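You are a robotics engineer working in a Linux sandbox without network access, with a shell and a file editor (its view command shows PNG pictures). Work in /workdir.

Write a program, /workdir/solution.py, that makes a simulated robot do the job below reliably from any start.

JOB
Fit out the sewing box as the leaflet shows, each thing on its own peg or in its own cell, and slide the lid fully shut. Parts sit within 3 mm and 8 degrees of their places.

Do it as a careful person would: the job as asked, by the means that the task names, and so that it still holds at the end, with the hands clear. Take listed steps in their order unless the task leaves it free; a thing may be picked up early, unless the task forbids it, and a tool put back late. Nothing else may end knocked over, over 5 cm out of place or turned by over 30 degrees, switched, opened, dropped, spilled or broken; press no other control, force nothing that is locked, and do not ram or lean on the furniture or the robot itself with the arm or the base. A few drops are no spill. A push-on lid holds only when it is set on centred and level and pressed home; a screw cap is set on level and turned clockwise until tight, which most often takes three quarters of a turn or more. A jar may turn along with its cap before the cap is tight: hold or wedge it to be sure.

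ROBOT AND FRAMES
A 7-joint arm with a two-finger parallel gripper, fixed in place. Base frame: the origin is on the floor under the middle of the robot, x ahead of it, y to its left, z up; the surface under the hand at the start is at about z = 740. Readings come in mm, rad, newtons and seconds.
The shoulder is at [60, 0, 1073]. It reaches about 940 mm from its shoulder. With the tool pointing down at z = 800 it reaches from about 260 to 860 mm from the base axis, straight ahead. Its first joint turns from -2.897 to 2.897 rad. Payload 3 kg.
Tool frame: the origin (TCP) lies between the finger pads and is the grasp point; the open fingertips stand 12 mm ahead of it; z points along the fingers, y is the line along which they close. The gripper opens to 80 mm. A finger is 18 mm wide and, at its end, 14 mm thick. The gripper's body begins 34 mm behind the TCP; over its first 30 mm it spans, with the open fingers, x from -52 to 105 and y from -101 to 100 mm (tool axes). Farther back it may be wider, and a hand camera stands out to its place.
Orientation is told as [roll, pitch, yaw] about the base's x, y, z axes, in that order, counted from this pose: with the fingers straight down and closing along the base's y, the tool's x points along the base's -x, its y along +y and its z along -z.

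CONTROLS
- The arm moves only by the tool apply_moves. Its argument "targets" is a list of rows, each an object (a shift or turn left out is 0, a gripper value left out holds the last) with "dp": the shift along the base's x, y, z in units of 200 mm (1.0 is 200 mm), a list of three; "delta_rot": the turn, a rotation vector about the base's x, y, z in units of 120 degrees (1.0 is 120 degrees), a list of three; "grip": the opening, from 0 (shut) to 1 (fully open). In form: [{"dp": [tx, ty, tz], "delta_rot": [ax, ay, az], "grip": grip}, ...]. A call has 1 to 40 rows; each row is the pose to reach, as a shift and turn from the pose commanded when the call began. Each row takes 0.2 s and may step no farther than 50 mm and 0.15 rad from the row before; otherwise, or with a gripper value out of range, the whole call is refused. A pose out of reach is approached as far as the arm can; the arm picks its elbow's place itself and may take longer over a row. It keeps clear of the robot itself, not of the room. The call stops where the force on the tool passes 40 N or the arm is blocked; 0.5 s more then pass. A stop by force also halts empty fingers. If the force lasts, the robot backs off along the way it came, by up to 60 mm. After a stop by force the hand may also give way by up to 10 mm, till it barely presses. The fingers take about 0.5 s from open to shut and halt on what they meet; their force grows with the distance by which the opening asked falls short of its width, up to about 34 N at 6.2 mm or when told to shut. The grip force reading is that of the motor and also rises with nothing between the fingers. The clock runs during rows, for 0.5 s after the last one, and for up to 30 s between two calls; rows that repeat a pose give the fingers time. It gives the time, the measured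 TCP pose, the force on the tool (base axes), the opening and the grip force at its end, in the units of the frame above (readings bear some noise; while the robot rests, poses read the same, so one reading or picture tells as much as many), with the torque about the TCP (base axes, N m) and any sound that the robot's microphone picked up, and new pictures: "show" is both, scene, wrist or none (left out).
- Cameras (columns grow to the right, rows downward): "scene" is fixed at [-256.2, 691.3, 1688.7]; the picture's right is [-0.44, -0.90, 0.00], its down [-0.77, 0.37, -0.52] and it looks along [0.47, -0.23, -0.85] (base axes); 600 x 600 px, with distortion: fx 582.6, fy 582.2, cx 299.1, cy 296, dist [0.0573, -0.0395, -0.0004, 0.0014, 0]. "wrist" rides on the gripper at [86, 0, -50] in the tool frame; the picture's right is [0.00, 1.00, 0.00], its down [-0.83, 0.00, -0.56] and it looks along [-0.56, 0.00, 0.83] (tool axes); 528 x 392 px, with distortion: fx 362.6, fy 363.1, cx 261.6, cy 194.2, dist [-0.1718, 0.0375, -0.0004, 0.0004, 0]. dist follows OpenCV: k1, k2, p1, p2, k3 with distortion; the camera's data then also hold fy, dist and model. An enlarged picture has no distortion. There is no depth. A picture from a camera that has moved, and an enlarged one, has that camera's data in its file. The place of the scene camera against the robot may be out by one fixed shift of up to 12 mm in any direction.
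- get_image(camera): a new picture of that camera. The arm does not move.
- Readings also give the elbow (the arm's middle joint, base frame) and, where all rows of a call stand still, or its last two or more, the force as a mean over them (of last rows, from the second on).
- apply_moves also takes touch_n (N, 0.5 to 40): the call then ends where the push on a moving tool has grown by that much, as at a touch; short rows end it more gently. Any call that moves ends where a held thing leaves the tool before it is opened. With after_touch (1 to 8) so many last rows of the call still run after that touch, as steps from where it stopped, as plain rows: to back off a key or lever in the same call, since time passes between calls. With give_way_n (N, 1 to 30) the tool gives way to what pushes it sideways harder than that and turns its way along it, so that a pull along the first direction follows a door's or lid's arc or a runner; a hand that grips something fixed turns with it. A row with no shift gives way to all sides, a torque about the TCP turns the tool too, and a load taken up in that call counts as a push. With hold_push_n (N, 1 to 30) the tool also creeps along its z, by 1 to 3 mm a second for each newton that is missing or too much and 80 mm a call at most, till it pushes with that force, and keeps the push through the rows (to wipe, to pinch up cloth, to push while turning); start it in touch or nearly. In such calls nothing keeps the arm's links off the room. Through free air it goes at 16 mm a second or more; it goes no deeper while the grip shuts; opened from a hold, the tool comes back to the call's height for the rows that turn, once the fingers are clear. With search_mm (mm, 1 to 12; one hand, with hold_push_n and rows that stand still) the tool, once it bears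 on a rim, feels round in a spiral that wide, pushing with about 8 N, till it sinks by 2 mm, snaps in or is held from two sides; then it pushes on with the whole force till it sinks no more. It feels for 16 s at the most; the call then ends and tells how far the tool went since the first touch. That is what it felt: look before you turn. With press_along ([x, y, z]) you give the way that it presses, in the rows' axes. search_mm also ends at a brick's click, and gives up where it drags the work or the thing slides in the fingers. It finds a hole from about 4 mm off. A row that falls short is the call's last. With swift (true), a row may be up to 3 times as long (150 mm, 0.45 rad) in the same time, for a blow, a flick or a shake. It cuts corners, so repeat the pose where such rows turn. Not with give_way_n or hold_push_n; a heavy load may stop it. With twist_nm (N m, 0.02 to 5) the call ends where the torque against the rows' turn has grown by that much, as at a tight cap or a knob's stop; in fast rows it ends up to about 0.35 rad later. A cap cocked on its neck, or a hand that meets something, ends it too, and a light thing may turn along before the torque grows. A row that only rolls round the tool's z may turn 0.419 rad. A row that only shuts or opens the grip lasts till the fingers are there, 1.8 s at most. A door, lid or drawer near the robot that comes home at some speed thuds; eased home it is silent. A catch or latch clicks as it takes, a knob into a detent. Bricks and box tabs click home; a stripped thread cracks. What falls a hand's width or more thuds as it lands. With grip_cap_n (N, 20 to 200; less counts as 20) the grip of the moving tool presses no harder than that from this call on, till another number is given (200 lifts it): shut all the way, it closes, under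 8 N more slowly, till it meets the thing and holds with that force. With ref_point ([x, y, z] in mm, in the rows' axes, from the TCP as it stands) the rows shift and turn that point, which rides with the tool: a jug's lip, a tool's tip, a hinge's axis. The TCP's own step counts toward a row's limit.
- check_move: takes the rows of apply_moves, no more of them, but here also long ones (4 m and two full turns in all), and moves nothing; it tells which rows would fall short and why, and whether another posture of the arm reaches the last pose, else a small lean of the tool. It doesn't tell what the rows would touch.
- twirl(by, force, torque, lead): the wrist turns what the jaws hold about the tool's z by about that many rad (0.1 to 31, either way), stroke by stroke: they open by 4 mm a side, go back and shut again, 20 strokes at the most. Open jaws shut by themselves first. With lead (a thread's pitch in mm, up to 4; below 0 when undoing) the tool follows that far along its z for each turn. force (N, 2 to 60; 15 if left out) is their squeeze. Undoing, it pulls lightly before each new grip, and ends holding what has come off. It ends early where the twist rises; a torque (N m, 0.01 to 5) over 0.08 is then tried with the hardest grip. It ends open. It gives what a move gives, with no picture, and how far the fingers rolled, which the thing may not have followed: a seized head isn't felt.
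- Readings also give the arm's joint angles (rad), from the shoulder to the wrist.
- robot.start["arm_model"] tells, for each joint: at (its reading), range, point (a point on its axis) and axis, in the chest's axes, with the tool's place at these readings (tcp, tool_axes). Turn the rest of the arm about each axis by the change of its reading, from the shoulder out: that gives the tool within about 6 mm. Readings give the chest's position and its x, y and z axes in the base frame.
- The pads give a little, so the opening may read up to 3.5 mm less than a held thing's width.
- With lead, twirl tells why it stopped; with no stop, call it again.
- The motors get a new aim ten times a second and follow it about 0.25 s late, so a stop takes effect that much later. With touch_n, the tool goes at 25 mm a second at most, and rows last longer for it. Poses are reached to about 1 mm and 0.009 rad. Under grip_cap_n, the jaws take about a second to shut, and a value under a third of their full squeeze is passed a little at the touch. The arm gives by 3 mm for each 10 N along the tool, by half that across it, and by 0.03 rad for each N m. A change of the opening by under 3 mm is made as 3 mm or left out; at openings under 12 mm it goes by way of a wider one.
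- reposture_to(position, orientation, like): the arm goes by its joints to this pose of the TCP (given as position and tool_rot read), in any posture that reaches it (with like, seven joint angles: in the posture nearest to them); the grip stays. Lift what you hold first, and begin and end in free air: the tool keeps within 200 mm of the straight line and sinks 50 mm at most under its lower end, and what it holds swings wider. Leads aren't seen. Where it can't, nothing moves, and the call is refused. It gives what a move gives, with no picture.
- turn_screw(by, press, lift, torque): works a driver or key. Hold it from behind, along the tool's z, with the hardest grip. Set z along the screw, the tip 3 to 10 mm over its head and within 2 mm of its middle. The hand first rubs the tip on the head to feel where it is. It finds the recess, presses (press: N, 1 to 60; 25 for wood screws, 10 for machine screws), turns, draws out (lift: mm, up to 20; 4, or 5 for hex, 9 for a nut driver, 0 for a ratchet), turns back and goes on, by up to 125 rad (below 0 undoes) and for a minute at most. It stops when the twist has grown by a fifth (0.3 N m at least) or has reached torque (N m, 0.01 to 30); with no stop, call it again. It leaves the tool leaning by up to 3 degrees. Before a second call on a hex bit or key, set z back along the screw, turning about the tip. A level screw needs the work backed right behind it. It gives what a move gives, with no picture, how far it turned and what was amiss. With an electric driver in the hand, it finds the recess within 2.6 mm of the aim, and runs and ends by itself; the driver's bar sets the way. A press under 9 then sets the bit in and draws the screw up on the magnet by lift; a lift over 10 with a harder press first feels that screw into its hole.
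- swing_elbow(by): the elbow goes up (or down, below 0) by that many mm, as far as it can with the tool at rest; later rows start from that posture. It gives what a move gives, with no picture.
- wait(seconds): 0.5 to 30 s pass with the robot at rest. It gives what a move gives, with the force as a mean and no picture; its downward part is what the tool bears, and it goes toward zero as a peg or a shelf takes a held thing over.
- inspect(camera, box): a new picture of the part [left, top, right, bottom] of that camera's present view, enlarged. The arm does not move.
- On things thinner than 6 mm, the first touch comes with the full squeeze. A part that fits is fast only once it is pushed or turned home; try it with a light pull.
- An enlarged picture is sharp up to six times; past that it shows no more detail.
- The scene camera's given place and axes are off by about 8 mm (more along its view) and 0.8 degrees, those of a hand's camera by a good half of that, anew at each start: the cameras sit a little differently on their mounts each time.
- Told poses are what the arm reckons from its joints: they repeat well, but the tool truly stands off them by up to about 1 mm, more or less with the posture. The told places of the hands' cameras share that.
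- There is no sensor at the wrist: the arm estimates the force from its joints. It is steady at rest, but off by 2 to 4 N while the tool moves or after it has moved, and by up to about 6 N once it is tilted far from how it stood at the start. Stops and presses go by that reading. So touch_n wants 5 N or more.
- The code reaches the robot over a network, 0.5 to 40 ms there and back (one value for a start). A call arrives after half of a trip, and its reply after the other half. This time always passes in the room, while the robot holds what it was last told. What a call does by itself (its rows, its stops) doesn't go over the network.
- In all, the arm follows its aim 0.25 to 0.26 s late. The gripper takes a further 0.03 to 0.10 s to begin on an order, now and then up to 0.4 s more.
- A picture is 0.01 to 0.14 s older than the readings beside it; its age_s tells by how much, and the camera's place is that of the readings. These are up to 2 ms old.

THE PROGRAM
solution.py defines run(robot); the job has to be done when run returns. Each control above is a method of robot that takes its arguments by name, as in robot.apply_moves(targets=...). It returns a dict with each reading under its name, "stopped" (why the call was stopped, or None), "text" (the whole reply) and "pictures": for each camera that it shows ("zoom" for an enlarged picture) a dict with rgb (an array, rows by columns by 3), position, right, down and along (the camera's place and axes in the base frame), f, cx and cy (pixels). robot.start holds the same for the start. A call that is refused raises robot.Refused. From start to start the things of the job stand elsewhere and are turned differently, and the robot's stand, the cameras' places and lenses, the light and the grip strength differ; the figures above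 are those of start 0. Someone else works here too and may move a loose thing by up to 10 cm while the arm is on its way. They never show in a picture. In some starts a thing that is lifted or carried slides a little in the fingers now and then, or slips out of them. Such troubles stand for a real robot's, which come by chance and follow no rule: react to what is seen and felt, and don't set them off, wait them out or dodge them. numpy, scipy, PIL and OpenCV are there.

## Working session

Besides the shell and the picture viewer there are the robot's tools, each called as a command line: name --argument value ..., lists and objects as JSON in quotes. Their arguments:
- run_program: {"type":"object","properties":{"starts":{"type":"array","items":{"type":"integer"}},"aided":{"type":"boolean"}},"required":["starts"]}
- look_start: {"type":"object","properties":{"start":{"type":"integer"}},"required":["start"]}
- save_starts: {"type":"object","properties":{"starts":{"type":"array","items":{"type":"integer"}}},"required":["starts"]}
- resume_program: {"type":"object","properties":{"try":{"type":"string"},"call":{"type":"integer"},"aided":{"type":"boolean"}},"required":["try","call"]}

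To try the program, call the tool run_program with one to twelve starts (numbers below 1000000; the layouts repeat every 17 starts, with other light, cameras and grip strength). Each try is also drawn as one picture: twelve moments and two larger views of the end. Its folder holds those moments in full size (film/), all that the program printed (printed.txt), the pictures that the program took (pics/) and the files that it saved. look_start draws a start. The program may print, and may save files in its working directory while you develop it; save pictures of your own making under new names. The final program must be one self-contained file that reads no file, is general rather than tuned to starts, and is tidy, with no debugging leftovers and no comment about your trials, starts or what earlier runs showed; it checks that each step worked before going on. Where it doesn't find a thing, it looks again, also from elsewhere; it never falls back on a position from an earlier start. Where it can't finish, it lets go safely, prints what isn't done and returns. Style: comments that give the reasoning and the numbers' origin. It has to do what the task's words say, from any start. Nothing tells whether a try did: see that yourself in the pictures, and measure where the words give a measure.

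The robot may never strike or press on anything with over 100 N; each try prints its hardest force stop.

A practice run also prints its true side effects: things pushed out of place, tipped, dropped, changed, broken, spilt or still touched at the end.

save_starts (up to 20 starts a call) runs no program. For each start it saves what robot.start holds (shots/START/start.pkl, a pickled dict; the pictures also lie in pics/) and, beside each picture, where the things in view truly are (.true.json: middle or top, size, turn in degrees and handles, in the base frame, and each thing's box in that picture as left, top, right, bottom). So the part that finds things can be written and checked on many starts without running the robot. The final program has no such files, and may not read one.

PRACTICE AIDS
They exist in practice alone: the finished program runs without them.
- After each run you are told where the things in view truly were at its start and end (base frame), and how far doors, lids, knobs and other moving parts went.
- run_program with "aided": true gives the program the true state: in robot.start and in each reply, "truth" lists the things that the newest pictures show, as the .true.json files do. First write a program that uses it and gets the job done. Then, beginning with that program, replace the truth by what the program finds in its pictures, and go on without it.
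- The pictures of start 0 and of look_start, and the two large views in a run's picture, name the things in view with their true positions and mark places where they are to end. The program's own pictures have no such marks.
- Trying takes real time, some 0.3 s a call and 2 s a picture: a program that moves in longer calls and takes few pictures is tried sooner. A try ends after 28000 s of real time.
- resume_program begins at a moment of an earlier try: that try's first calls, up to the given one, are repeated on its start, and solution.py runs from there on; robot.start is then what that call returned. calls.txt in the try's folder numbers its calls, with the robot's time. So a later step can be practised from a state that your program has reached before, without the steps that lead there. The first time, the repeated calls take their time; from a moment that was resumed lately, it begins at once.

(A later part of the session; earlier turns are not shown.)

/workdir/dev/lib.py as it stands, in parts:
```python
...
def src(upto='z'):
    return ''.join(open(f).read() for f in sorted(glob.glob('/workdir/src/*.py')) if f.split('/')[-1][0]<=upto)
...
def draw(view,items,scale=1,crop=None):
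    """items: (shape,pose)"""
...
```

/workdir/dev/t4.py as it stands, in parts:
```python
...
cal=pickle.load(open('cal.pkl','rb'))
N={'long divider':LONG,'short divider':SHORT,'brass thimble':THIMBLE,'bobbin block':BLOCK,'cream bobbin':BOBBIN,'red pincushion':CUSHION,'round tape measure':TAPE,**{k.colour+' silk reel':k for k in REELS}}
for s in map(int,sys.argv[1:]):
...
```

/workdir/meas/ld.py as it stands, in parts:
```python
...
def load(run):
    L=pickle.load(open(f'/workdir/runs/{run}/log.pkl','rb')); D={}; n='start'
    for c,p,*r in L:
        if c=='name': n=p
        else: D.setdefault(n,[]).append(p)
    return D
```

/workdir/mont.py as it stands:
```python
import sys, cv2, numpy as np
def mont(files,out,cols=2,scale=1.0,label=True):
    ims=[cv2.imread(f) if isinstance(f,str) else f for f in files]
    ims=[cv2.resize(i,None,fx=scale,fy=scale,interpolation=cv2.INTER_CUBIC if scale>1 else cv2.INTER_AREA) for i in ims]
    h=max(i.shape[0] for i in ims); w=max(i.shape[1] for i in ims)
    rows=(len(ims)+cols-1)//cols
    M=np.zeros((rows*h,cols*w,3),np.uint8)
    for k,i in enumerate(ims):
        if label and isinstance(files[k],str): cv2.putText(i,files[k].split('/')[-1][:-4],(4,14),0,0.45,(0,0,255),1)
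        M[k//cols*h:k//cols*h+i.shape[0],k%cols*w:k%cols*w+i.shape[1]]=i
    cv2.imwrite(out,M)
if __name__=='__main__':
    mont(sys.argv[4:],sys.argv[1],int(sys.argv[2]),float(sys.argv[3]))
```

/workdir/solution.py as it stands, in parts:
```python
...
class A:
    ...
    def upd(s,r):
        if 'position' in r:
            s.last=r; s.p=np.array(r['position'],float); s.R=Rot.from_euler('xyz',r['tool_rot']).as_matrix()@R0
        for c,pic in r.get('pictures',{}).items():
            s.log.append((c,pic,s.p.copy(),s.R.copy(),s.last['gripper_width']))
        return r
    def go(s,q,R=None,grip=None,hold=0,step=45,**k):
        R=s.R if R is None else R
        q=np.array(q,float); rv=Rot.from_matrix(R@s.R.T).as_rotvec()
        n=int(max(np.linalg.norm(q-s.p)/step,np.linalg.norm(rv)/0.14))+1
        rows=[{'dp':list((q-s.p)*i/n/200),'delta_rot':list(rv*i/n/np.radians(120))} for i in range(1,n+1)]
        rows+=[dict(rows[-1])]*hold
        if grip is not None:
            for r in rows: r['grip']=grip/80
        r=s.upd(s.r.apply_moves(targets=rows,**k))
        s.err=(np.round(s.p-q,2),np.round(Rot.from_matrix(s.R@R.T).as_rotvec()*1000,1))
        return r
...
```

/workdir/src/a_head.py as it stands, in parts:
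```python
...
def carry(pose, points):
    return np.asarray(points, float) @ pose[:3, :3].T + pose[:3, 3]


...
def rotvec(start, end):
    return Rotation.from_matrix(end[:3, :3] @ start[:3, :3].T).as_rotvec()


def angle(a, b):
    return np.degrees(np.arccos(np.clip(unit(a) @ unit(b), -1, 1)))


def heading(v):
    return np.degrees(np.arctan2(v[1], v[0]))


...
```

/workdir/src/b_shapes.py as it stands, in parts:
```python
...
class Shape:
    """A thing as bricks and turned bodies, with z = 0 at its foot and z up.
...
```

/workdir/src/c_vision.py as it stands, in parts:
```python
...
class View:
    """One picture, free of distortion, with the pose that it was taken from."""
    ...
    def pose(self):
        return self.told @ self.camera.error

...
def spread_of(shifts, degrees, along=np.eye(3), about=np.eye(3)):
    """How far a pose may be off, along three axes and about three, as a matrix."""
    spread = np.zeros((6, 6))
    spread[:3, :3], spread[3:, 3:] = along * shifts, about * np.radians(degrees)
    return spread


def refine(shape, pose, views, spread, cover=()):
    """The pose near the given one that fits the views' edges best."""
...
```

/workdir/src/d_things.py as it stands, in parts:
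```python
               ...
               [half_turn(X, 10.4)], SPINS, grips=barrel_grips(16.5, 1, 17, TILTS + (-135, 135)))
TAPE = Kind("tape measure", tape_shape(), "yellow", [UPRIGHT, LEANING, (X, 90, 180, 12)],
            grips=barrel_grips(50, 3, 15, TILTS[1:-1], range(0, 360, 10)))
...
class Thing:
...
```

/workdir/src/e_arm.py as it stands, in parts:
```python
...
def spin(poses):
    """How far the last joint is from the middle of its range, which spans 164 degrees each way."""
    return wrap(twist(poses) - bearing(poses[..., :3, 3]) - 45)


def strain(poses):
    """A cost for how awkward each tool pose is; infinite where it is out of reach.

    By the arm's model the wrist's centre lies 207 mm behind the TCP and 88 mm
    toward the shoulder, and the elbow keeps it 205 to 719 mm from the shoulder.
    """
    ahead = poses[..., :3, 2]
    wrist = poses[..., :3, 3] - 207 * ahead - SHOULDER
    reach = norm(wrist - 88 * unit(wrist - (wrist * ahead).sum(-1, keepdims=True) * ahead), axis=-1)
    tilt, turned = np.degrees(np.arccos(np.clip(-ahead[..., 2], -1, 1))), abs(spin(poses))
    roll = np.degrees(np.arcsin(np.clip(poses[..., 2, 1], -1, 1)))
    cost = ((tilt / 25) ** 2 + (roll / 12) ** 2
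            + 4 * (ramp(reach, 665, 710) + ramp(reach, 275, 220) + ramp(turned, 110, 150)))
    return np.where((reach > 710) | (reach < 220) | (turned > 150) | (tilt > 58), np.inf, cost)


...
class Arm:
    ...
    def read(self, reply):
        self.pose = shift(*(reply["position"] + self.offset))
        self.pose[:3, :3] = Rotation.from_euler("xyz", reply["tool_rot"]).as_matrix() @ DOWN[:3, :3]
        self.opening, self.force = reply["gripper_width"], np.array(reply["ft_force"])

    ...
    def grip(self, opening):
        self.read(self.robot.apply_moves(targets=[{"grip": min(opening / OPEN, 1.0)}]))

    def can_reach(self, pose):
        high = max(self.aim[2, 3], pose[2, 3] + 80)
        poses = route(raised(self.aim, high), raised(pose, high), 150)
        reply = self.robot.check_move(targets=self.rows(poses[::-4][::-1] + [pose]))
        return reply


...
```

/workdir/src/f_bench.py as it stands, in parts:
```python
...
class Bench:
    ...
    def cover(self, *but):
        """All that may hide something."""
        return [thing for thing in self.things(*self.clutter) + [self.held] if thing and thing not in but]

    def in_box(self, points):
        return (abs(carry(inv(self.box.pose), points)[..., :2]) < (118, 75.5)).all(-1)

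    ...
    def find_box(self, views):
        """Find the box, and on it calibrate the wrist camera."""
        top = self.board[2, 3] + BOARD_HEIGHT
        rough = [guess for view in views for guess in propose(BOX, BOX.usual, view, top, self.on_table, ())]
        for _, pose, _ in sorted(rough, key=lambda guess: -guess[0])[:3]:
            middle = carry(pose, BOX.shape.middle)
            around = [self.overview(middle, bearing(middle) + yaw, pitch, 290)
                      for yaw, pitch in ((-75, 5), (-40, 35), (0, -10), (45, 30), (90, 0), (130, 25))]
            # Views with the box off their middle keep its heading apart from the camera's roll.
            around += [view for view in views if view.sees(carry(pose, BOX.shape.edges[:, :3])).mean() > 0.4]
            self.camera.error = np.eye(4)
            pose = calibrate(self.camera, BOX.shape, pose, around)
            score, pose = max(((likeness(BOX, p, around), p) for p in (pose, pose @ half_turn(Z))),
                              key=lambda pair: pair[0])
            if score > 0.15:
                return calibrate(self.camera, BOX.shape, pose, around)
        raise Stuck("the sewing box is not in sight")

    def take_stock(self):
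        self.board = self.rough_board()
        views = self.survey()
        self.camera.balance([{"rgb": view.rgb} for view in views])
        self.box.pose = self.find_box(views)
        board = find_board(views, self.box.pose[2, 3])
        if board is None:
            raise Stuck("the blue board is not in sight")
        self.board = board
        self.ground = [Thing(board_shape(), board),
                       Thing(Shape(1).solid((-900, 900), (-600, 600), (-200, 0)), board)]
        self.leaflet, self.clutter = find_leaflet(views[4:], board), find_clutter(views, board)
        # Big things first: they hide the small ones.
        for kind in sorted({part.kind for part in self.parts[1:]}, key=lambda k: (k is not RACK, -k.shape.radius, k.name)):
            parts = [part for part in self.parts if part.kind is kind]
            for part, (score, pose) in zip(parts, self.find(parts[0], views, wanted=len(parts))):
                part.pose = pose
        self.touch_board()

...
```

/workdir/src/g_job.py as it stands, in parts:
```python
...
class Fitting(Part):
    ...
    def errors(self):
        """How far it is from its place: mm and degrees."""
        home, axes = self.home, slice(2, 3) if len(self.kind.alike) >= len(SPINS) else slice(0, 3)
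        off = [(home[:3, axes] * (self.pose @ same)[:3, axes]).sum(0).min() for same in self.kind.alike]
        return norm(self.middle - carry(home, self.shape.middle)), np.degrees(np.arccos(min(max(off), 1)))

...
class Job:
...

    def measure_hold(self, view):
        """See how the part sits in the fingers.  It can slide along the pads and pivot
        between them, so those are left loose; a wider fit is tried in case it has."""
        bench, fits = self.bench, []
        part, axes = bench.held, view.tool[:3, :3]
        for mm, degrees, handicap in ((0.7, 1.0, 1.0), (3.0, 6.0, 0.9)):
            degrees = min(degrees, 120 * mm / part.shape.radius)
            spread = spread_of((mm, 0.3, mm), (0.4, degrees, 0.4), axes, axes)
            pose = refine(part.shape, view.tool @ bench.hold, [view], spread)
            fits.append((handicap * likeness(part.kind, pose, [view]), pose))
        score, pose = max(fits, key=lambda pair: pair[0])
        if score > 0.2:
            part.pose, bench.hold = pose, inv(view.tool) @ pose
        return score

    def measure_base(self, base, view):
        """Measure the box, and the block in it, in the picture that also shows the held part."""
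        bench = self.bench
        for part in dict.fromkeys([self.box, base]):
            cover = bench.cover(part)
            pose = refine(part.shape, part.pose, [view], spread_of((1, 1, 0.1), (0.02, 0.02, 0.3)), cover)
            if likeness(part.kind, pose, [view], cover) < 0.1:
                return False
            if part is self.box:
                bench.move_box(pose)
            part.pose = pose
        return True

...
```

```bash
cd /workdir; ls runs/010_start17/pics | head -6; cat > dev/trace.py <<'E'


# ======================= development trace (not part of the final program)
import time as _time, pickle as _pickle, traceback as _tb, resource as _res
np.set_printoptions(suppress=True, precision=1, linewidth=200)
_S = {"pics": [], "events": [], "job": None, "truth": [], "clock": 0}
_out = open("trace.txt", "w")
def _say(*a):
    print(f"[{_S['clock']:.0f}s p{len(_S['pics'])}]", *a, file=_out, flush=True)
class _Spy:
    def __init__(self, robot): self.r = robot; self.start = robot.start; self.Refused = robot.Refused
    def __getattr__(self, name):
        def call(**k):
            r = getattr(self.r, name)(**k); _S["clock"] = r.get("clock", _S["clock"])
            for c, p in r.get("pictures", {}).items():
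                _S["pics"].append((c, {a: b for a, b in p.items() if a != "rgb"}, _S["job"].arm.opening if _S["job"] else 80))
            if r.get("truth"): _S["truth"] = r["truth"]
            if name == "apply_moves" and (r["stopped"] or "out of reach" in r["text"]):
                _say("   STOP", str(r["stopped"])[:110], r["position"], r["ft_force"], r["gripper_width"], [l[:150] for l in r["text"].split("\n") if "reach" in l or "sound" in l])
            elif name == "apply_moves" and "sound" in r["text"]:
                _say("   ", [l[:150] for l in r["text"].split("\n") if "sound" in l])
            if name == "check_move" and _S.get("cm", 0) < 3: _S["cm"] = _S.get("cm", 0) + 1; _say("check", {a: b for a, b in r.items() if a != "pictures"})
            return r
        return call
def _event(name, part=None, **k):
    b = _S["job"].bench
    _S["events"].append(dict(name=name, pic=len(_S["pics"]), part=None if part is None else b.parts.index(part), poses=[None if p.pose is None else p.pose.copy() for p in b.parts],
        held=None if b.held is None else b.parts.index(b.held), hold=None if b.hold is None else b.hold.copy(), tool=b.arm.pose.copy(), truth=_S["truth"], **k))
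def _true(part):
    key = {"box": "sewing box", "bobbin": "cream bobbin", "tape measure": "tape"}.get(part.kind.name, part.kind.name.replace(" reel", " silk"))
    ts = [t for t in _S["truth"] if key in t["name"]]
    if not ts or part.pose is None: return ""
    t = min(ts, key=lambda t: norm(part.middle - t["centre"]))
    return f"| est-true {part.middle - t['centre']} tilt {t['tilt']} yaw {t['yaw']}"
def _where(part):
    if part.pose is None: return "NONE"
    return f"{carry(inv(_S['job'].box.pose), part.middle)} tilt {angle(part.pose[:3, 2], Z):.0f} yaw {heading(part.pose[:3, 0]):.0f}"
def _tool(T):
    return f"(tilt {angle(T[:3, 2], -Z):.0f} spin {spin(T):.0f} r {norm((T[:3, 3] - SHOULDER)[:2]):.0f})"
def _wrap(cls, name, after):
    if not hasattr(cls, name): return
    f = getattr(cls, name)
    def g(self, *a, **k):
        before = _S["job"].bench.hold if _S["job"] else None
        r = f(self, *a, **k); _S["before"] = before; after(self, r, *a); return r
    setattr(cls, name, g)
def _stock(b, r):
    _S["camera"] = (b.camera.error, b.camera.gains, b.camera.table_warmth); _S["board"] = b.board
    _S["extras"] = [[(t.shape.solids, t.pose) for t in ts] for ts in (b.ground, b.leaflet, b.clutter)]
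    _say("stock box", b.box.pose[:3, 3], "offset", b.arm.offset, "leaflet", len(b.leaflet), "missing", [p.kind.name for p in b.parts if p.pose is None]); _event("stock")
_wrap(Bench, "take_stock", _stock)
_wrap(Bench, "fit", lambda b, r, part, *a: _S.setdefault("sc", []).append(f"fit{r[0]:.2f}"))
_wrap(Bench, "find", lambda b, r, part, *a: _S.setdefault("sc", []).append("find" + ",".join(f"{x[0]:.2f}" for x in r[:3])))
def _loc(b, r, part, *a):
    e = part.errors() if r and hasattr(part, "errors") and part.base.pose is not None else (99, 0)
    _say("locate", part.kind.name, " ".join(_S.pop("sc", [])[-6:]), _where(part) if e[0] > 9 else f"HOME err {e[0]:.1f} mm {e[1]:.1f} deg {carry(inv(part.home), part.middle) - part.shape.middle}", _true(part)); _event("locate", part)
_wrap(Bench, "locate", _loc)
_wrap(Job, "choose", lambda j, r, part: _say(f"  plan final={r[1]} cost {r[0].cost:.1f} grip {r[0].grip.cost:.1f} w {r[0].grip.width} rooms {np.array(r[0].rooms)}", *map(_tool, r[0].tools)))
_wrap(Job, "pick", lambda j, r, part, plan: (_say("  pick", r, "opening", j.arm.opening), _event("pick", part)))
def _hold(j, r, view):
    h0, h1, m = _S["before"], j.bench.hold, j.bench.held.shape.middle
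    _say(f"  hold {r:.2f} moved {carry(h1, m) - carry(h0, m)} turned {np.degrees(rotvec(h0, h1))}", _true(j.bench.held)); _event("hold", j.bench.held)
_wrap(Job, "measure_hold", _hold)
_wrap(Job, "measure_base", lambda j, r, base, view: _say("  base", r, j.box.pose[:3, 3], f"{heading(j.box.pose[:3, 0]):.1f}"))
_let = Job.let_go
def _let_go(self, *a):
    part = self.bench.held; P = self.arm.pose @ self.bench.hold
    _say("  let go", a, "off home", carry(inv(part.home), carry(P, part.shape.middle)) - part.shape.middle if hasattr(part, "home") else "", "force", self.arm.force); _event("let", part)
    return _let(self, *a)
Job.let_go = _let_go
_init = Job.__init__
def _new(self, robot):
    _init(self, robot); _S["job"] = self
    if _ONLY: self.steps = [p for i, p in enumerate(self.steps) if i in _ONLY]
Job.__init__ = _new
_run = run
def run(robot):
    try:
        _run(_Spy(robot))
    except Exception:
        _say(_tb.format_exc()); print(_tb.format_exc()[-600:])
    finally:
        u = _res.getrusage(_res.RUSAGE_SELF); _say(f"end cpu {u.ru_utime:.0f}s mem {u.ru_maxrss / 1000:.0f} MB")
        _S.pop("job"); _pickle.dump(_S, open("trace.pkl", "wb"))
E
cat > build.py <<'E'
import sys,glob
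s=''.join(open(f).read() for f in sorted(glob.glob('/workdir/src/*.py')))
if len(sys.argv)>1:
    s+='\n_ONLY = %s\n'%(sys.argv[2] if len(sys.argv)>2 else None)+open('/workdir/dev/trace.py').read()
    for f in sys.argv[3:]: s+=open(f).read()
compile(s,'solution.py','exec'); open('/workdir/solution.py','w').write(s); print(len(s.split('\n')),'lines')
E
python3 build.py dev
```

```text
000_scene.json
000_scene.png
000_wrist.json
000_wrist.png
002_wrist.json
002_wrist.png
1810 lines
```

run_program --starts '[0]' --aided true

```text
start 0: the program ran to its end; ended at 819 s after 415 calls; force stops 0; side effects: none; picture: runs/012_start0/film.png
truly, at the start (base frame, mm): walnut sewing box middle [352.0, 571.0, 778.0], turned -45.0 degrees; long divider middle [45.0, 808.0, 757.0], turned -136.0 degrees; short divider middle [147.0, 719.0, 772.0], turned 45.0 degrees; short divider middle [183.0, 684.0, 772.0], turned 45.0 degrees; pink silk reel middle [584.0, 426.0, 766.0], turned -177.0 degrees; orange silk reel middle [483.0, 467.0, 766.0], turned 160.0 degrees; green silk reel middle [521.0, 532.0, 766.0], turned 132.0 degrees; purple silk reel middle [556.0, 488.0, 766.0], turned 133.0 degrees; brass thimble middle [694.0, 485.0, 750.0], turned -154.0 degrees; bobbin block middle [44.0, 526.0, 763.0], turned -111.0 degrees; cream bobbin middle [477.0, 342.0, 755.0], turned -30.0 degrees; cream bobbin middle [364.0, 229.0, 755.0], turned -158.0 degrees; cream bobbin middle [277.0, 282.0, 755.0], turned 14.0 degrees; cream bobbin middle [321.0, 257.0, 755.0], turned 167.0 degrees; red pincushion middle [-68.0, 618.0, 767.0], turned -21.0 degrees; round tape measure middle [465.0, 176.0, 758.0], turned 50.0 degrees
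truly, at the end (base frame, mm): walnut sewing box middle [353.0, 571.0, 778.0], turned -45.0 degrees; long divider middle [362.0, 580.0, 771.0], turned -45.0 degrees; short divider middle [307.0, 577.0, 771.0], turned 45.0 degrees; short divider middle [361.0, 525.0, 771.0], turned 45.0 degrees; pink silk reel middle [323.0, 661.0, 771.0], turned -71.0 degrees; orange silk reel middle [354.0, 631.0, 771.0], turned -154.0 degrees; green silk reel middle [383.0, 602.0, 771.0], turned -47.0 degrees; purple silk reel middle [413.0, 572.0, 771.0], turned 89.0 degrees; bobbin block middle [334.0, 551.0, 768.0], turned 136.0 degrees; cream bobbin middle [305.0, 537.0, 781.0], turned -68.0 degrees; cream bobbin middle [331.0, 527.0, 778.0], turned 95.0 degrees; cream bobbin middle [336.0, 576.0, 778.0], turned -61.0 degrees; cream bobbin middle [359.0, 554.0, 778.0], turned 16.0 degrees; red pincushion middle [282.0, 604.0, 772.0], turned -26.0 degrees; clear sliding lid middle [225.0, 439.0, 760.0], turned -45.0 degrees; blue project board middle [290.0, 508.0, 744.0], turned -45.0 degrees
```

```bash
cd /workdir; cut -c1-190 runs/012_start0/trace.txt
```

```text
[75s p14]    STOP stopped in row 7: the force on the tool changed by as much as was asked; the commanded pose now lies on the ro [397.5, 339.3, 761.2] [-1.0, 0.6, 1.4] 0.0 []
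[76s p14] stock box [352.4 571.3 747.9] offset [ 0.6  0.4 -1.3] leaflet 1 missing []
[84s p16] locate long divider find0.70 find0.68 find0.66 find0.70 find0.84,0.82,0.80 fit0.69 [-384.6  -45.8    8.7] tilt 0 yaw -136 | est-true [ 1.1  0.4 -0.5] tilt 0 yaw -136.0
[84s p16]   plan final=True cost 4.1 grip 0.6 w 5 rooms [10.   6.3] (tilt 15 spin -92 r 805) (tilt 15 spin 28 r 655)
[95s p17]   pick True opening 4.1
[99s p18]   hold 0.52 moved [0.6 0.1 0.4] turned [-0.3  0.1 -0.1] | est-true [0.9 0.5 0. ] tilt 0 yaw -44.0
[99s p18]   base True [352.4 571.2 748.1] -44.5
[107s p18]   let go (np.float64(15.0),) off home [-0.1 -0.2 -0.2] force [-1.6 -0.8  2.6]
[115s p20] locate long divider fit0.52 find0.52 HOME err 0.8 mm 0.1 deg [ 0.4  0.3 -0.6] | est-true [ 0.6  1.1 -0.5] tilt 0 yaw -45.0
[129s p22] locate short divider fit0.50 find0.50 [-249.9  -38.9   24. ] tilt 0 yaw 45 | est-true [-0.1 -0.4  0. ] tilt 0 yaw 45.0
[129s p22]   plan final=True cost 0.0 grip 0.0 w 5 rooms [ 8.3 10. ] (tilt 0 spin -83 r 724) (tilt 0 spin -66 r 628)
[138s p23]   pick True opening 4.1
[142s p24]   hold 0.35 moved [0.2 0.1 0.3] turned [-0.3 -0.2 -0. ] | est-true [-0.4 -0.3  0.6] tilt 1 yaw 46.0
[142s p24]   base True [352.4 571.4 748.2] -44.6
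[146s p24]    STOP stopped in row 12: the force on the tool changed by as much as was asked; the commanded pose now lies on the r [305.7, 578.0, 818.3] [-2.9, 0.2, 0.6] 4.1 []
[150s p24]    STOP stopped in row 5: the force on the tool changed by as much as was asked; the commanded pose now lies on the ro [307.5, 576.7, 818.6] [-2.2, -0.7, 0.3] 4.1 []
[153s p24]    STOP stopped in row 6: the force on the tool changed by as much as was asked; the commanded pose now lies on the ro [306.0, 578.5, 818.4] [-1.0, -0.4, 0.8] 4.1 []
[157s p24]    STOP stopped in row 5: the force on the tool changed by as much as was asked; the commanded pose now lies on the ro [306.3, 578.7, 818.8] [-3.2, -1.9, 0.6] 4.1 []
[163s p24]   let go (np.float64(15.0),) off home [-0.7 -0.2 -0. ] force [-0.6 -0.1 -0.7]
[171s p26] locate short divider fit0.45 find0.45 HOME err 0.7 mm 0.1 deg [-0.3 -0.4 -0.5] | est-true [-0.2  0.3 -0.3] tilt 0 yaw 45.0
[180s p28] locate short divider fit0.51 find0.51 [-200.   -37.9   22.9] tilt 0 yaw 45 | est-true [ 0.4  0.8 -0.9] tilt 0 yaw 45.0
[180s p28]   plan final=True cost 0.2 grip 0.0 w 5 rooms [ 7.4 10. ] (tilt 0 spin -79 r 696) (tilt 0 spin -60 r 605)
[188s p29]   pick True opening 4.2
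[192s p30]   hold 0.36 moved [0.6 0.2 0.1] turned [-0.1  0.1  0.2] | est-true [ 0.2  0.8 -0. ] tilt 0 yaw 46.0
[192s p30]   base True [353.  572.1 748.1] -44.7
[197s p30]    STOP stopped in row 12: the force on the tool changed by as much as was asked; the commanded pose now lies on the r [359.5, 526.5, 816.0] [-1.9, -0.3, -0.2] 4.2 []
[202s p30]   let go (np.float64(15.0),) off home [ 0.1 -1.3  0.1] force [-1.7  0.9 -1.5]
[211s p32] locate short divider fit0.47 find0.49 HOME err 1.6 mm 0.1 deg [-0.6 -1.4 -0.2] | est-true [-0.4  0.  -0.1] tilt 0 yaw 45.0
[218s p34] locate pink reel fit0.62 [266.7  59.8  17.5] tilt 0 yaw -0 | est-true [ 0.6  0.8 -0.3] tilt 0 yaw -177.0
[218s p34]   plan final=True cost 11.7 grip 4.9 w 25.9 rooms [10.  3.] (tilt 15 spin -99 r 674) (tilt 15 spin -23 r 709)
[233s p35]   pick True opening 24.7
[238s p36]   hold 0.61 moved [0.7 0.2 0.9] turned [-0.2 -0.2  0.1] | est-true [0.8 0.  0.3] tilt 1 yaw -71.0
[238s p36]   base True [353.3 571.4 748.2] -44.6
[243s p36]   let go (np.float64(32.404345152257285),) off home [-0.7 -0.3 24.6] force [-1.5 -0.1  1.1]
[253s p38] locate pink reel fit0.56 find0.58 HOME err 0.3 mm 0.0 deg [-0.1  0.3 -0.2] | est-true [ 0.8  0.2 -0.1] tilt 0 yaw -71.0
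[259s p40] locate orange reel fit0.66 [165.1  17.5  17.2] tilt 0 yaw -0 | est-true [ 0.1  0.9 -0.5] tilt 0 yaw 160.0
[259s p40]   plan final=True cost 3.2 grip 0.4 w 25.9 rooms [9.3 6.5] (tilt 0 spin -78 r 631) (tilt 0 spin -65 r 696)
[271s p41]   pick True opening 24.1
[274s p42]   hold 0.50 moved [0.3 0.1 1. ] turned [ 0.1  0.2 -0. ] | est-true [ 0.   0.3 -0.2] tilt 0 yaw -169.0
[274s p42]   base True [353.3 571.6 748.2] -44.6
[280s p42]   let go (np.float64(35.9),) off home [ 0.3 -0.1 16.2] force [-0.5 -0.8  0. ]
[288s p44] locate orange reel fit0.62 HOME err 0.8 mm 0.0 deg [ 0.3  0.4 -0.6] | est-true [ 0.1  0.7 -0.4] tilt 0 yaw -154.0
[295s p46] locate green reel fit0.67 [147.4  89.9  17.3] tilt 0 yaw -0 | est-true [ 0.4  0.3 -0.5] tilt 0 yaw 132.0
[295s p46]   plan final=True cost 3.1 grip 0.4 w 25.9 rooms [9.7 6.9] (tilt 0 spin -64 r 704) (tilt 0 spin -46 r 684)
[304s p47]   pick True opening 24.5
[306s p48]   hold 0.59 moved [0.2 0.2 1.1] turned [-0.1  0.2  0. ] | est-true [-0.1  0.4 -0.3] tilt 1 yaw 163.0
[306s p48]   base True [353.  571.6 748.1] -44.6
[316s p48]   let go (np.float64(35.9),) off home [-0.2 -0.1 16.2] force [-1.5 -0.4  0.7]
[326s p50] locate green reel fit0.67 HOME err 0.5 mm 0.0 deg [ 0.4  0.2 -0.3] | est-true [ 0.6  0.1 -0.2] tilt 0 yaw -46.0
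[332s p52] locate purple reel fit0.64 [203.5  83.5  17.5] tilt 0 yaw -0 | est-true [ 0.6  0.2 -0.3] tilt 0 yaw 133.0
[332s p52]   plan final=True cost 3.2 grip 0.4 w 25.9 rooms [10.   6.6] (tilt 0 spin 15 r 696) (tilt 0 spin -43 r 673)
[340s p53]   pick True opening 24.5
[343s p54]   hold 0.52 moved [0.2 0.1 1.5] turned [ 0.2  0.4 -0. ] | est-true [-0.1  0.5  0.2] tilt 0 yaw 89.0
[343s p54]   base True [353.3 571.7 748.1] -44.6
[349s p54]   let go (np.float64(35.9),) off home [ 0.1 -0.2 16.6] force [-1.6 -1.1  0.2]
[356s p56] locate purple reel fit0.63 HOME err 0.6 mm 0.0 deg [ 0.1  0.1 -0.6] | est-true [ 0.5  0.9 -0.5] tilt 0 yaw 89.0
[364s p58] locate thimble fit0.62 [303.6 178.3   1.8] tilt 0 yaw -0 | est-true [ 0.6  0.6 -0.2] tilt 0 yaw -154.0
[364s p58]   plan final=True cost 11.9 grip 1.4 w 16.5 rooms [8.2 1.3] (tilt 15 spin -52 r 796) (tilt 15 spin -54 r 662)
[378s p59]   pick True opening 14.5
[382s p60]   hold 0.53 moved [0.3 0.1 1.2] turned [ 0.1  0.1 -0. ] | est-true [ 0.9  0.6 -1.2] tilt 0 yaw -138.0
[382s p60]   base True [353.3 571.8 748.1] -44.7
[387s p60]   let go (np.float64(20.5),) off home [ 0.5 -0.1  9.9] force [-0.6  0.8 -0.3]
[395s p62] locate thimble fit0.47 find0.16,0.16,0.16 HOME err 1.1 mm 0.0 deg [ 0.6 -0.1 -0.9] | est-true [ 0.7  0.8 -0.4] tilt 0 yaw -138.0
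[404s p64] locate bobbin block fit0.60 find0.60 [-187.7 -250.1   14.5] tilt 0 yaw 69 | est-true [-0.1  0.  -0.3] tilt 0 yaw -111.0
[404s p64]   plan final=True cost 11.2 grip 1.9 w 36.2 rooms [10.   5.9] (tilt 0 spin 24 r 519) (tilt 0 spin -64 r 599)
[417s p65]   pick True opening 35.0
[421s p66]   hold 0.30 moved [-1.3  0.2  0.9] turned [-0.1 -1.3  0.1] | est-true [ 1.2  1.6 -0.8] tilt 0 yaw 136.0
[421s p66]   base True [353.2 571.7 748. ] -44.6
[425s p66]   let go (np.float64(43.044621563044124),) off home [ 0.3 -0.  15.3] force [-1.9 -0.6  0.4]
[434s p68] locate bobbin block fit0.41 find0.41,0.15 HOME err 0.7 mm 0.1 deg [ 0.4 -0.1 -0.6] | est-true [ 0.1  0.8 -0. ] tilt 0 yaw 135.0
[443s p70] locate bobbin fit0.74 [ 247.7 -235.8    6.2] tilt 0 yaw 0 | est-true [ 0.1  0.9 -0.5] tilt 0 yaw -158.0
[443s p70]   plan final=True cost 20.5 grip 4.9 w 20.2 rooms [8.9 0.8] (tilt 0 spin 23 r 381) (tilt 0 spin 103 r 593)
[449s p71]   pick False opening 34.2
[460s p75] locate bobbin fit0.00 find find0.62 fit0.71 [ 277.1 -144.7    6.6] tilt 0 yaw 0 | est-true [ 1.   0.1 -0.2] tilt 0 yaw -161.0
[460s p75]   plan final=True cost 20.5 grip 4.9 w 20.2 rooms [9.2 0.8] (tilt 0 spin 55 r 476) (tilt 0 spin 103 r 593)
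[472s p76]   pick True opening 18.0
[476s p77]   hold 0.53 moved [0.5 0.  0.7] turned [-0.1  2.   0. ] | est-true [1.5 1.2 0.2] tilt 0 yaw -86.0
[476s p77]   base True [353.4 571.1 748.1] -44.5
[487s p77]   let go (np.float64(24.2),) off home [-0.1  0.5 10.2] force [-1.7 -0.5  0.9]
[496s p79] locate bobbin fit0.51 find0.52 HOME err 1.3 mm 0.0 deg [ 0.4 -0.3  1.2] | est-true [ 0.7  0.5 -0.5] tilt 0 yaw 95.0
[503s p81] locate bobbin fit0.71 [248.8 -76.    6.3] tilt 0 yaw 0 | est-true [ 0.6  0.5 -0.5] tilt 0 yaw -30.0
[503s p81]   plan final=True cost 17.4 grip 4.9 w 20.2 rooms [8.9 1. ] (tilt 0 spin -24 r 540) (tilt 0 spin -50 r 603)
[513s p82]   pick True opening 19.0
[516s p83]   hold 0.43 moved [-2.2  0.2  3.1] turned [ 0.  -1.7  0. ] | est-true [ 1.6  2.7 -1.6] tilt 0 yaw -30.0
[516s p83]   base True [353.3 571.6 748.1] -44.6
[522s p83]   let go (np.float64(25.500302081928066),) off home [-0.   0.1  9.6] force [-2.2 -0.3  0.6]
[612s p101]    STOP None [228.1, 802.1, 858.9] [-0.2, 0.4, -0.3] 80.1 ['out of reach, approached as far as the arm can: row 18 (row 18: the arm is stretched; short by 6.0 mm and 0.017 rad)']
[614s p102]    STOP None [227.0, 802.4, 858.2] [-0.7, 0.5, -0.6] 80.1 ['out of reach, approached as far as the arm can: row 1 (row 1: the arm is stretched; short by 39.0 mm and 0.105 rad)']
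[672s p112] locate bobbin find0.17,0.17,0.17 find0.26,0.25,0.19 fit0.11 find0.17,0.16 find0.46,0.21 fit0.00 NONE 
[678s p114] locate bobbin fit0.72 [ 197.9 -246.     6.4] tilt 0 yaw 0 | est-true [ 0.6  0.5 -0.4] tilt 0 yaw 167.0
[678s p114]   plan final=True cost 13.1 grip 4.9 w 20.2 rooms [6.7 1.6] (tilt 15 spin 61 r 368) (tilt 15 spin -106 r 628)
[689s p115]   pick True opening 18.2
[696s p116]   hold 0.52 moved [-0.3 -0.   0.4] turned [ 0.   0.2 -0. ] | est-true [-0.2  0.5 -0.1] tilt 0 yaw 19.0
[696s p116]   base True [353.2 571.9 748.1] -44.6
[701s p116]   let go (np.float64(24.2),) off home [-0.1 -0.4  9.7] force [-0.9  0.   0.3]
[710s p118] locate bobbin fit0.63 HOME err 1.2 mm 0.0 deg [-0.4 -0.4  1. ] | est-true [ 0.3  0.5 -0.8] tilt 0 yaw 16.0
[717s p120] locate bobbin fit0.72 [ 149.3 -259.1    6. ] tilt 0 yaw -0 | est-true [ 0.4  0.6 -0.8] tilt 0 yaw 14.0
[717s p120]   plan final=True cost 14.5 grip 4.9 w 20.2 rooms [6.2 1.4] (tilt 15 spin 68 r 358) (tilt 15 spin -19 r 636)
[727s p121]   pick True opening 18.0
[732s p122]   hold 0.47 moved [-0.4  0.1  0.7] turned [ 0.3  1.2 -0.1] | est-true [ 0.1  0.7 -0.2] tilt 2 yaw -63.0
[732s p122]   base True [353.5 571.4 748.1] -44.5
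[737s p122]   let go (np.float64(24.2),) off home [ 0.4  0.1 10. ] force [-0.7  0.5  1.6]
[746s p124] locate bobbin fit0.60 find0.60 HOME err 1.1 mm 0.0 deg [-0.6 -0.   0.9] | est-true [ 0.7  0.1 -0.9] tilt 0 yaw -61.0
[754s p126] locate tape measure fit0.71 [ 356.8 -203.2    9.5] tilt 0 yaw -0 | est-true [ 0.6  0.4 -0.3] tilt 0 yaw 50.0
[754s p126]   plan final=True cost 31.6 grip 2.8 w 50 rooms [8.4 0.7] (tilt 15 spin 71 r 441) (tilt 15 spin -6 r 600)
[768s p127]   pick True opening 48.3
[772s p128]   hold 0.71 moved [-0.4  0.   0.9] turned [ 0.2 -0.1  0.1] | est-true [ 0.7  0.7 -0.9] tilt 0 yaw 6.0
[772s p128]   base True [353.8 571.3 748.2] -44.5
[776s p128]   let go (np.float64(54.0),) off home [ 0.8 -0.5 22.2] force [-1.9  1.3  0.3]
[784s p130] locate tape measure fit0.68 HOME err 1.1 mm 0.0 deg [ 0.   1.1 -0.3] | est-true [ 0.6  1.  -0.1] tilt 0 yaw 6.0
[791s p132] locate pincushion fit0.46 find0.46 [-333.1 -262.2   17. ] tilt 0 yaw 0 | est-true [ 0.5 -0.1 -1.8] tilt 0 yaw -21.0
[791s p132]   plan final=True cost 20.3 grip 2.8 w 49.6 rooms [5.8 2. ] (tilt 15 spin 34 r 630) (tilt 15 spin 61 r 644)
[803s p133]   pick True opening 48.5
[807s p134]   hold 0.64 moved [-0.6  0.3 -0.6] turned [ 0.3 -0.4 -0.1] | est-true [ 0.7  0.4 -0.3] tilt 1 yaw -26.0
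[807s p134]   base True [353.6 571.  748.2] -44.5
[811s p134]   let go (np.float64(53.6),) off home [-0.3  0.1 23.4] force [-2.2  0.4  0.7]
[819s p136] locate pincushion fit0.52 find0.51 HOME err 1.6 mm 0.0 deg [ 0.2  1.1 -1.2] | est-true [-0.   0.5 -1.1] tilt 0 yaw -26.0
[819s p136] end cpu 151s mem 388 MB
```

View /workdir/runs/012_start0/film.png

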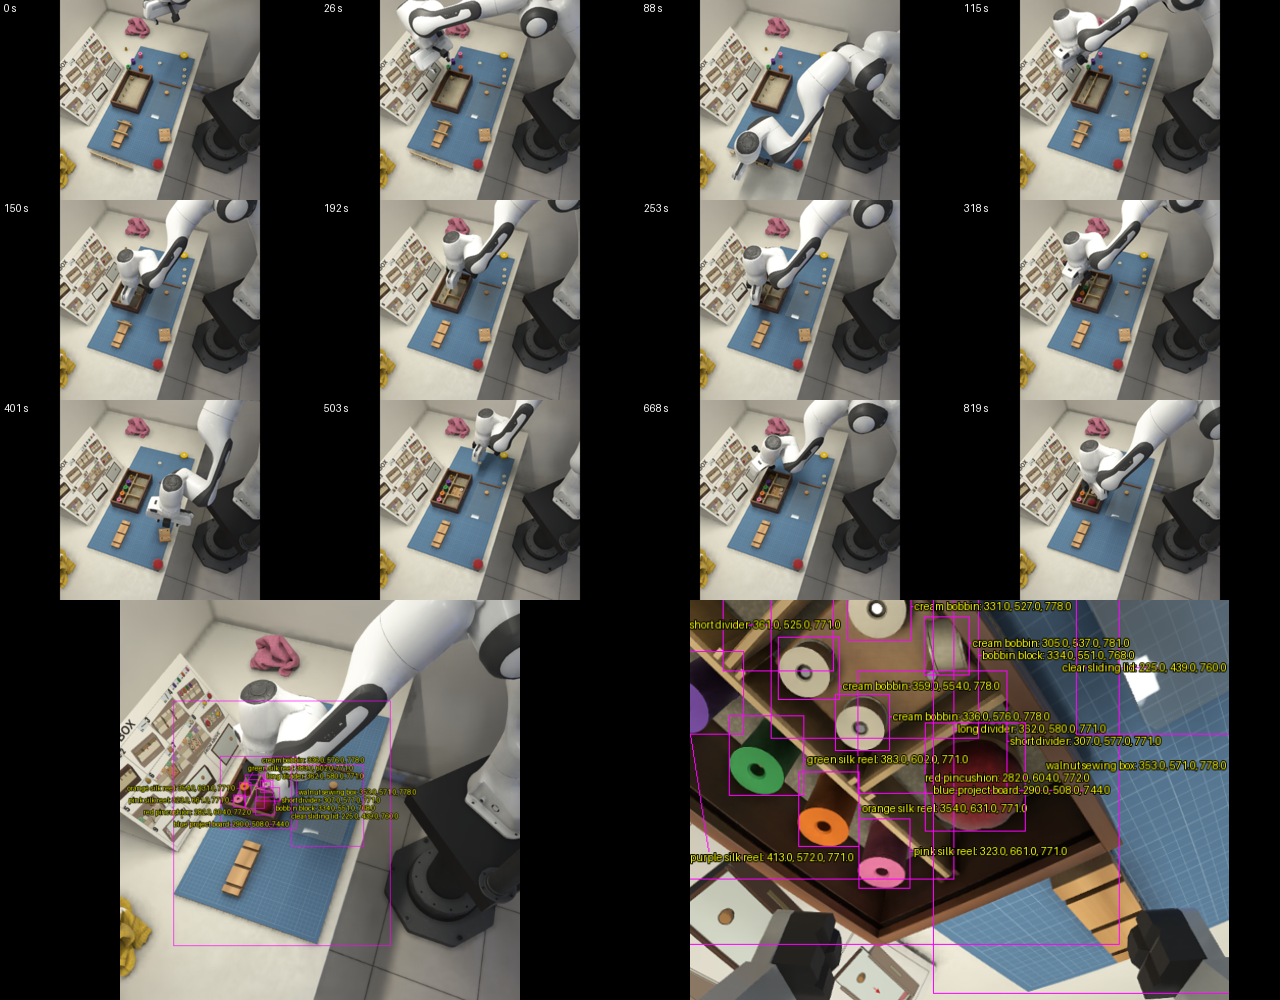

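```bash
cd /workdir/dev; cat > rp.py <<'E'
from lib import *
import cv2
exec(src('z'))
class Replay:
    def __init__(s,d):
        d=glob.glob(f'/workdir/runs/{d}*')[0]; s.S=S=pickle.load(open(d+'/trace.pkl','rb')); s.ev=S['events']
        s.files=[f for f in sorted(glob.glob(d+'/pics/*.png'),key=lambda f:int(f.split('/')[-1].split('_')[0])) if not f.split('/')[-1].startswith('000')]
        class R: start=pickle.load(open('/workdir/shots/0/start.pkl','rb'))
        s.job=Job(R()); s.b=b=s.job.bench; b.camera.error,b.camera.gains,b.camera.table_warmth=S['camera']; b.board=S['board']
        def mk(sol,pose):
            sh=Shape(1); sh.solids=sol; return Thing(sh,pose)
        b.ground,b.leaflet,b.clutter=[[mk(*t) for t in ts] for ts in S['extras']]
    def view(s,n):
        "n counts from 1, as p<n> in the trace"
        c,p,o=s.S['pics'][n-1]; return View(dict(p,rgb=cv2.imread(s.files[n-1])[:,:,::-1].copy()),s.b.camera,o)
    def at(s,e):
        b=s.b
        for p,P in zip(b.parts,e['poses']): p.pose=None if P is None else P.copy()
        b.held=None if e['held'] is None else b.parts[e['held']]; b.hold=e['hold']; b.arm.pose=b.arm.aim=e['tool']
        return None if e['part'] is None else b.parts[e['part']]
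    def event(s,pic,name=None): return [e for e in s.ev if e['pic']==pic and name in (None,e['name'])][0]
E
cat > u1.py <<'E'
from rp import *
r=Replay('012'); b=r.b; print(len(r.files),len(r.S['pics']))
B0=r.event(38)['poses'][0]; res={}
for e in r.ev:
    if e['name'] in('locate','hold') and e['pic']>16:
        part=r.at(e)
        if part.pose is None or not b.in_box(part.middle): continue
        vs=[r.view(e['pic']-i) for i in range(2 if e['name']=='locate' else 1)]
        out=[]
        for V in ([[v] for v in vs]+([vs] if len(vs)>1 else [])):
            P=refine(BOX.shape,b.box.pose,V,spread_of((1,1,1),(.02,.02,.3)),b.cover(b.box)); D=inv(B0)@P
            out.append(f"{D[:3,3]} {heading(D[:3,0]):.2f}")
        if e['pic']<70 or e['pic']>124: print(e['pic'],e['name'][:3],' | '.join(out))
ims=[]
for n in (24,30,36,83):
    e=r.event(n,'hold'); part=r.at(e); v=r.view(n); ims.append(draw(v,[(BOX.shape,b.box.pose),(part.shape,part.pose)],1.5)[60:-60,60:-60])
mont(ims,'/workdir/v/a.png',2)
E
OMP_NUM_THREADS=1 python3 u1.py
```

```text
136 136
18 hol [-0.52 -0.76  0.03] 0.07
20 loc [-0.56 -1.03 -0.31] 0.05 | [-0.68 -0.68 -0.21] 0.03 | [-0.57 -0.76 -0.12] 0.05
24 hol [-0.61 -0.62  0.1 ] 0.02
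26 loc [-0.4 -0.5 -0. ] -0.10 | [-0.63  0.1  -0.22] -0.07 | [-0.63 -0.2  -0.12] -0.07
30 hol [-0.59  0.42 -0.25] -0.14
32 loc [0.03 0.01 0.05] 0.04 | [ 0.07  0.05 -0.34] 0.06 | [ 0.03  0.03 -0.04] 0.04
36 hol [ 0.11 -0.11  0.14] -0.01
38 loc [-0.05  0.22  0.09] 0.03 | [-0.17  0.07  0.2 ] 0.07 | [-0.08  0.1   0.2 ] 0.08
42 hol [-0.12  0.17  0.11] 0.02
44 loc [ 0.09  0.35 -0.16] 0.18 | [-0.09 -0.03  0.06] 0.03 | [ 0.04  0.15 -0.09] 0.07
48 hol [-0.36  0.04 -0.12] -0.00
50 loc [-0.08  0.39 -0.23] 0.03 | [-0.09  0.14 -0.08] 0.05 | [-0.12  0.22 -0.08] 0.06
54 hol [-0.24  0.4  -0.25] -0.03
56 loc [-0.12  0.07 -0.43] 0.06 | [-0.4  -0.04  0.  ] -0.02 | [-0.21  0.1  -0.27] 0.05
60 hol [-0.34  0.09  0.14] -0.08
62 loc [ 0.11  0.5  -0.17] 0.04 | [-0.04  0.3   0.13] -0.03 | [ 0.08  0.56 -0.16] 0.01
66 hol [-0.25  0.23 -0.23] 0.01
68 loc [0.34 0.04 0.13] 0.03 | [ 0.08  0.51 -0.27] 0.02 | [0.1  0.09 0.02] 0.02
128 hol [0.44 0.31 0.25] 0.06
130 loc [ 0.04 -0.07 -0.13] -0.01 | [-0.11  0.36  0.1 ] 0.01 | [0.01 0.15 0.11] 0.06
134 hol [ 0.49 -0.01  0.03] 0.06
136 loc [ 0.19  0.04 -0.03] 0.01 | [ 0.11 -0.04  0.24] 0.07 | [ 0.17 -0.06  0.15] 0.04
```

View /workdir/v/a.png

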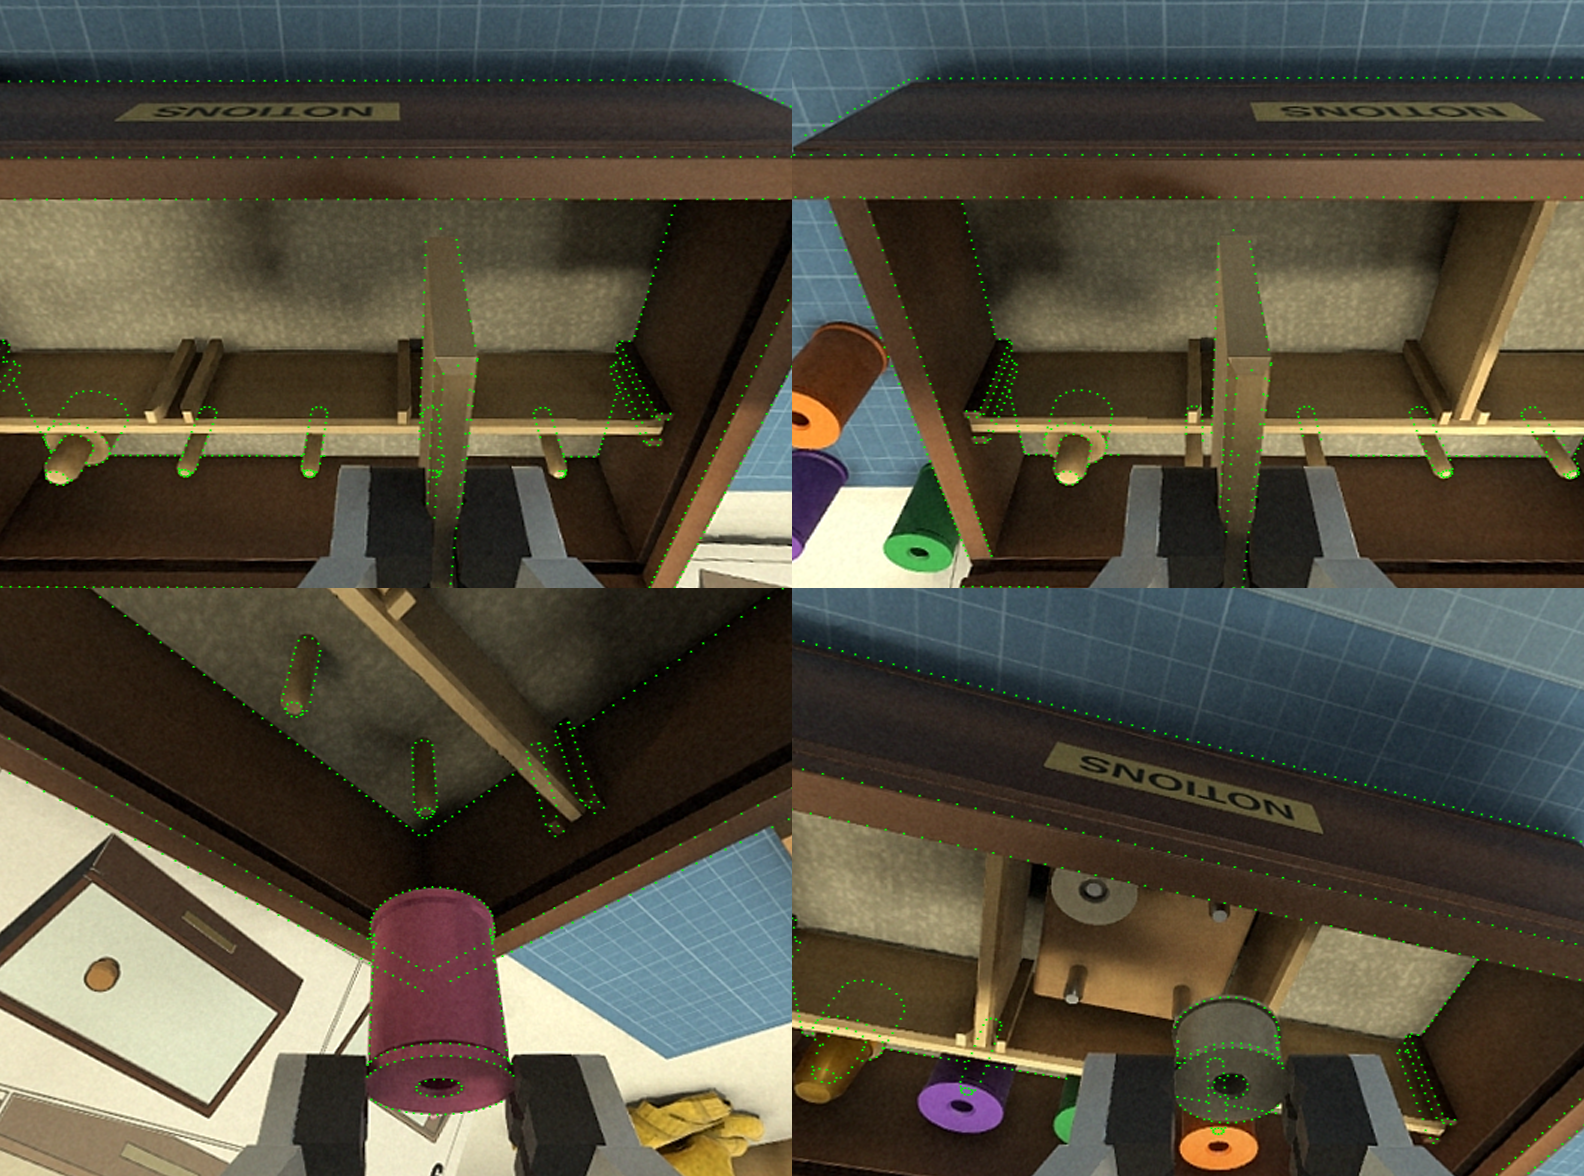

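```bash
cd /workdir; cat exp/e3.py | head -40 | cut -c1-170; for d in 006 007 008; do ls runs/${d}_start0/pics | grep -c zoom.png; done; python3 mont.py v/a.png 8 0.3 $(ls runs/008_start0/pics/*zoom*.png | head -40)
```

```text
def run(robot):
    a=A(robot)
    c=np.array([352,571,0.]); u=np.array([.7071,-.7071,0]); v=np.array([.7071,.7071,0])
    B=lambda x,y,z:c+u*x+v*y+[0,0,z]
    def around(name,pt,half,views,d=190):
        a.log.append(('name',name,0,0,0))
        for yaw,pitch in views:
            a.go(a.p*[1,1,0]+[0,0,930]) if a.p[2]<930 else None
            R=ori(yaw,pitch); tp=np.array(pt)-R@np.array([-.5623,0,.827])*d-R@np.array([85.5,0,-50])
            a.go([tp[0],tp[1],max(930,tp[2])],R)
            r=a.look(pt,yaw,pitch,d); a.zoom(pt,half)
            if r['stopped'] or np.abs(a.err[0]).max()>2: print(name,yaw,pitch,r['stopped'],a.err)
    a.go(B(250,-150,1000),ori(45))
    V4=[(45,-10),(-20,0),(110,30),(170,0)]
    around('reel',[584,426,766],36,V4)
    around('thimble',[694,485,750],24,[(45,-10),(-20,0),(110,0),(170,30)])
    around('bobbin',[477,342,755],22,V4)
    around('tape',[465,176,758],45,[(45,-10),(-20,0),(110,30),(150,0)])
    around('knob',B(48,-180,765),40,V4)
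    around('strip',B(108,-130,755),35,V4)
    around('lidend',B(-112,-120,752),35,V4)
    around('block',[44,526,763],65,[(45,-10),(0,0),(110,30),(170,0),(250,0)])
    around('cushion',[-68,618,767],50,[(45,-10),(0,0),(110,30),(170,0)])
    around('short',[183,684,772],65,[(45,-10),(0,0),(110,30),(170,0),(135,0)])
    around('long',[45,808,757],130,[(135,0),(180,0),(90,0),(225,30)],220)
    around('longc',[45+25,808+25,757],35,[(135,0),(180,0),(225,30)],190)
    a.go(a.p*[1,1,0]+[0,0,950])
    around('mouth',B(114,71,800),22,[(135,-10),(100,-20),(180,-15),(45,0)],150)
    around('rib',B(107,15,785),18,[(-45,0),(135,30),(45,0)],150)
    around('peg',B(0,42,783),15,[(45,0),(45,30),(135,0)],150)
    a.log.append(('name','hand',0,0,0))
    for yaw in (-26,64,154):
        a.go(B(0,-150,1000),ori(yaw)); a.zoom(a.p+[0,0,50],130,'scene')
    a.go(B(0,-150,1000),ori(64,0,0)); 
    a.go(B(0,-150,1000),ori(64,0,-50)); a.zoom(a.p+a.R@[0,0,-50],130,'scene')
    a.go(B(0,-150,1000),ori(64,0,50)); a.zoom(a.p+a.R@[0,0,-50],130,'scene')
    a.go(B(0,-150,1000),ori(-26,-50,0)); a.zoom(a.p+a.R@[0,0,-50],130,'scene');a.zoom(a.p+a.R@[0,0,-10],65,'scene')
    a.go(B(0,-150,1000),ori(-26,50,0)); a.zoom(a.p+a.R@[0,0,-50],130,'scene');a.zoom(a.p+a.R@[0,0,-10],65,'scene')
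    a.save()
0
0
68
```

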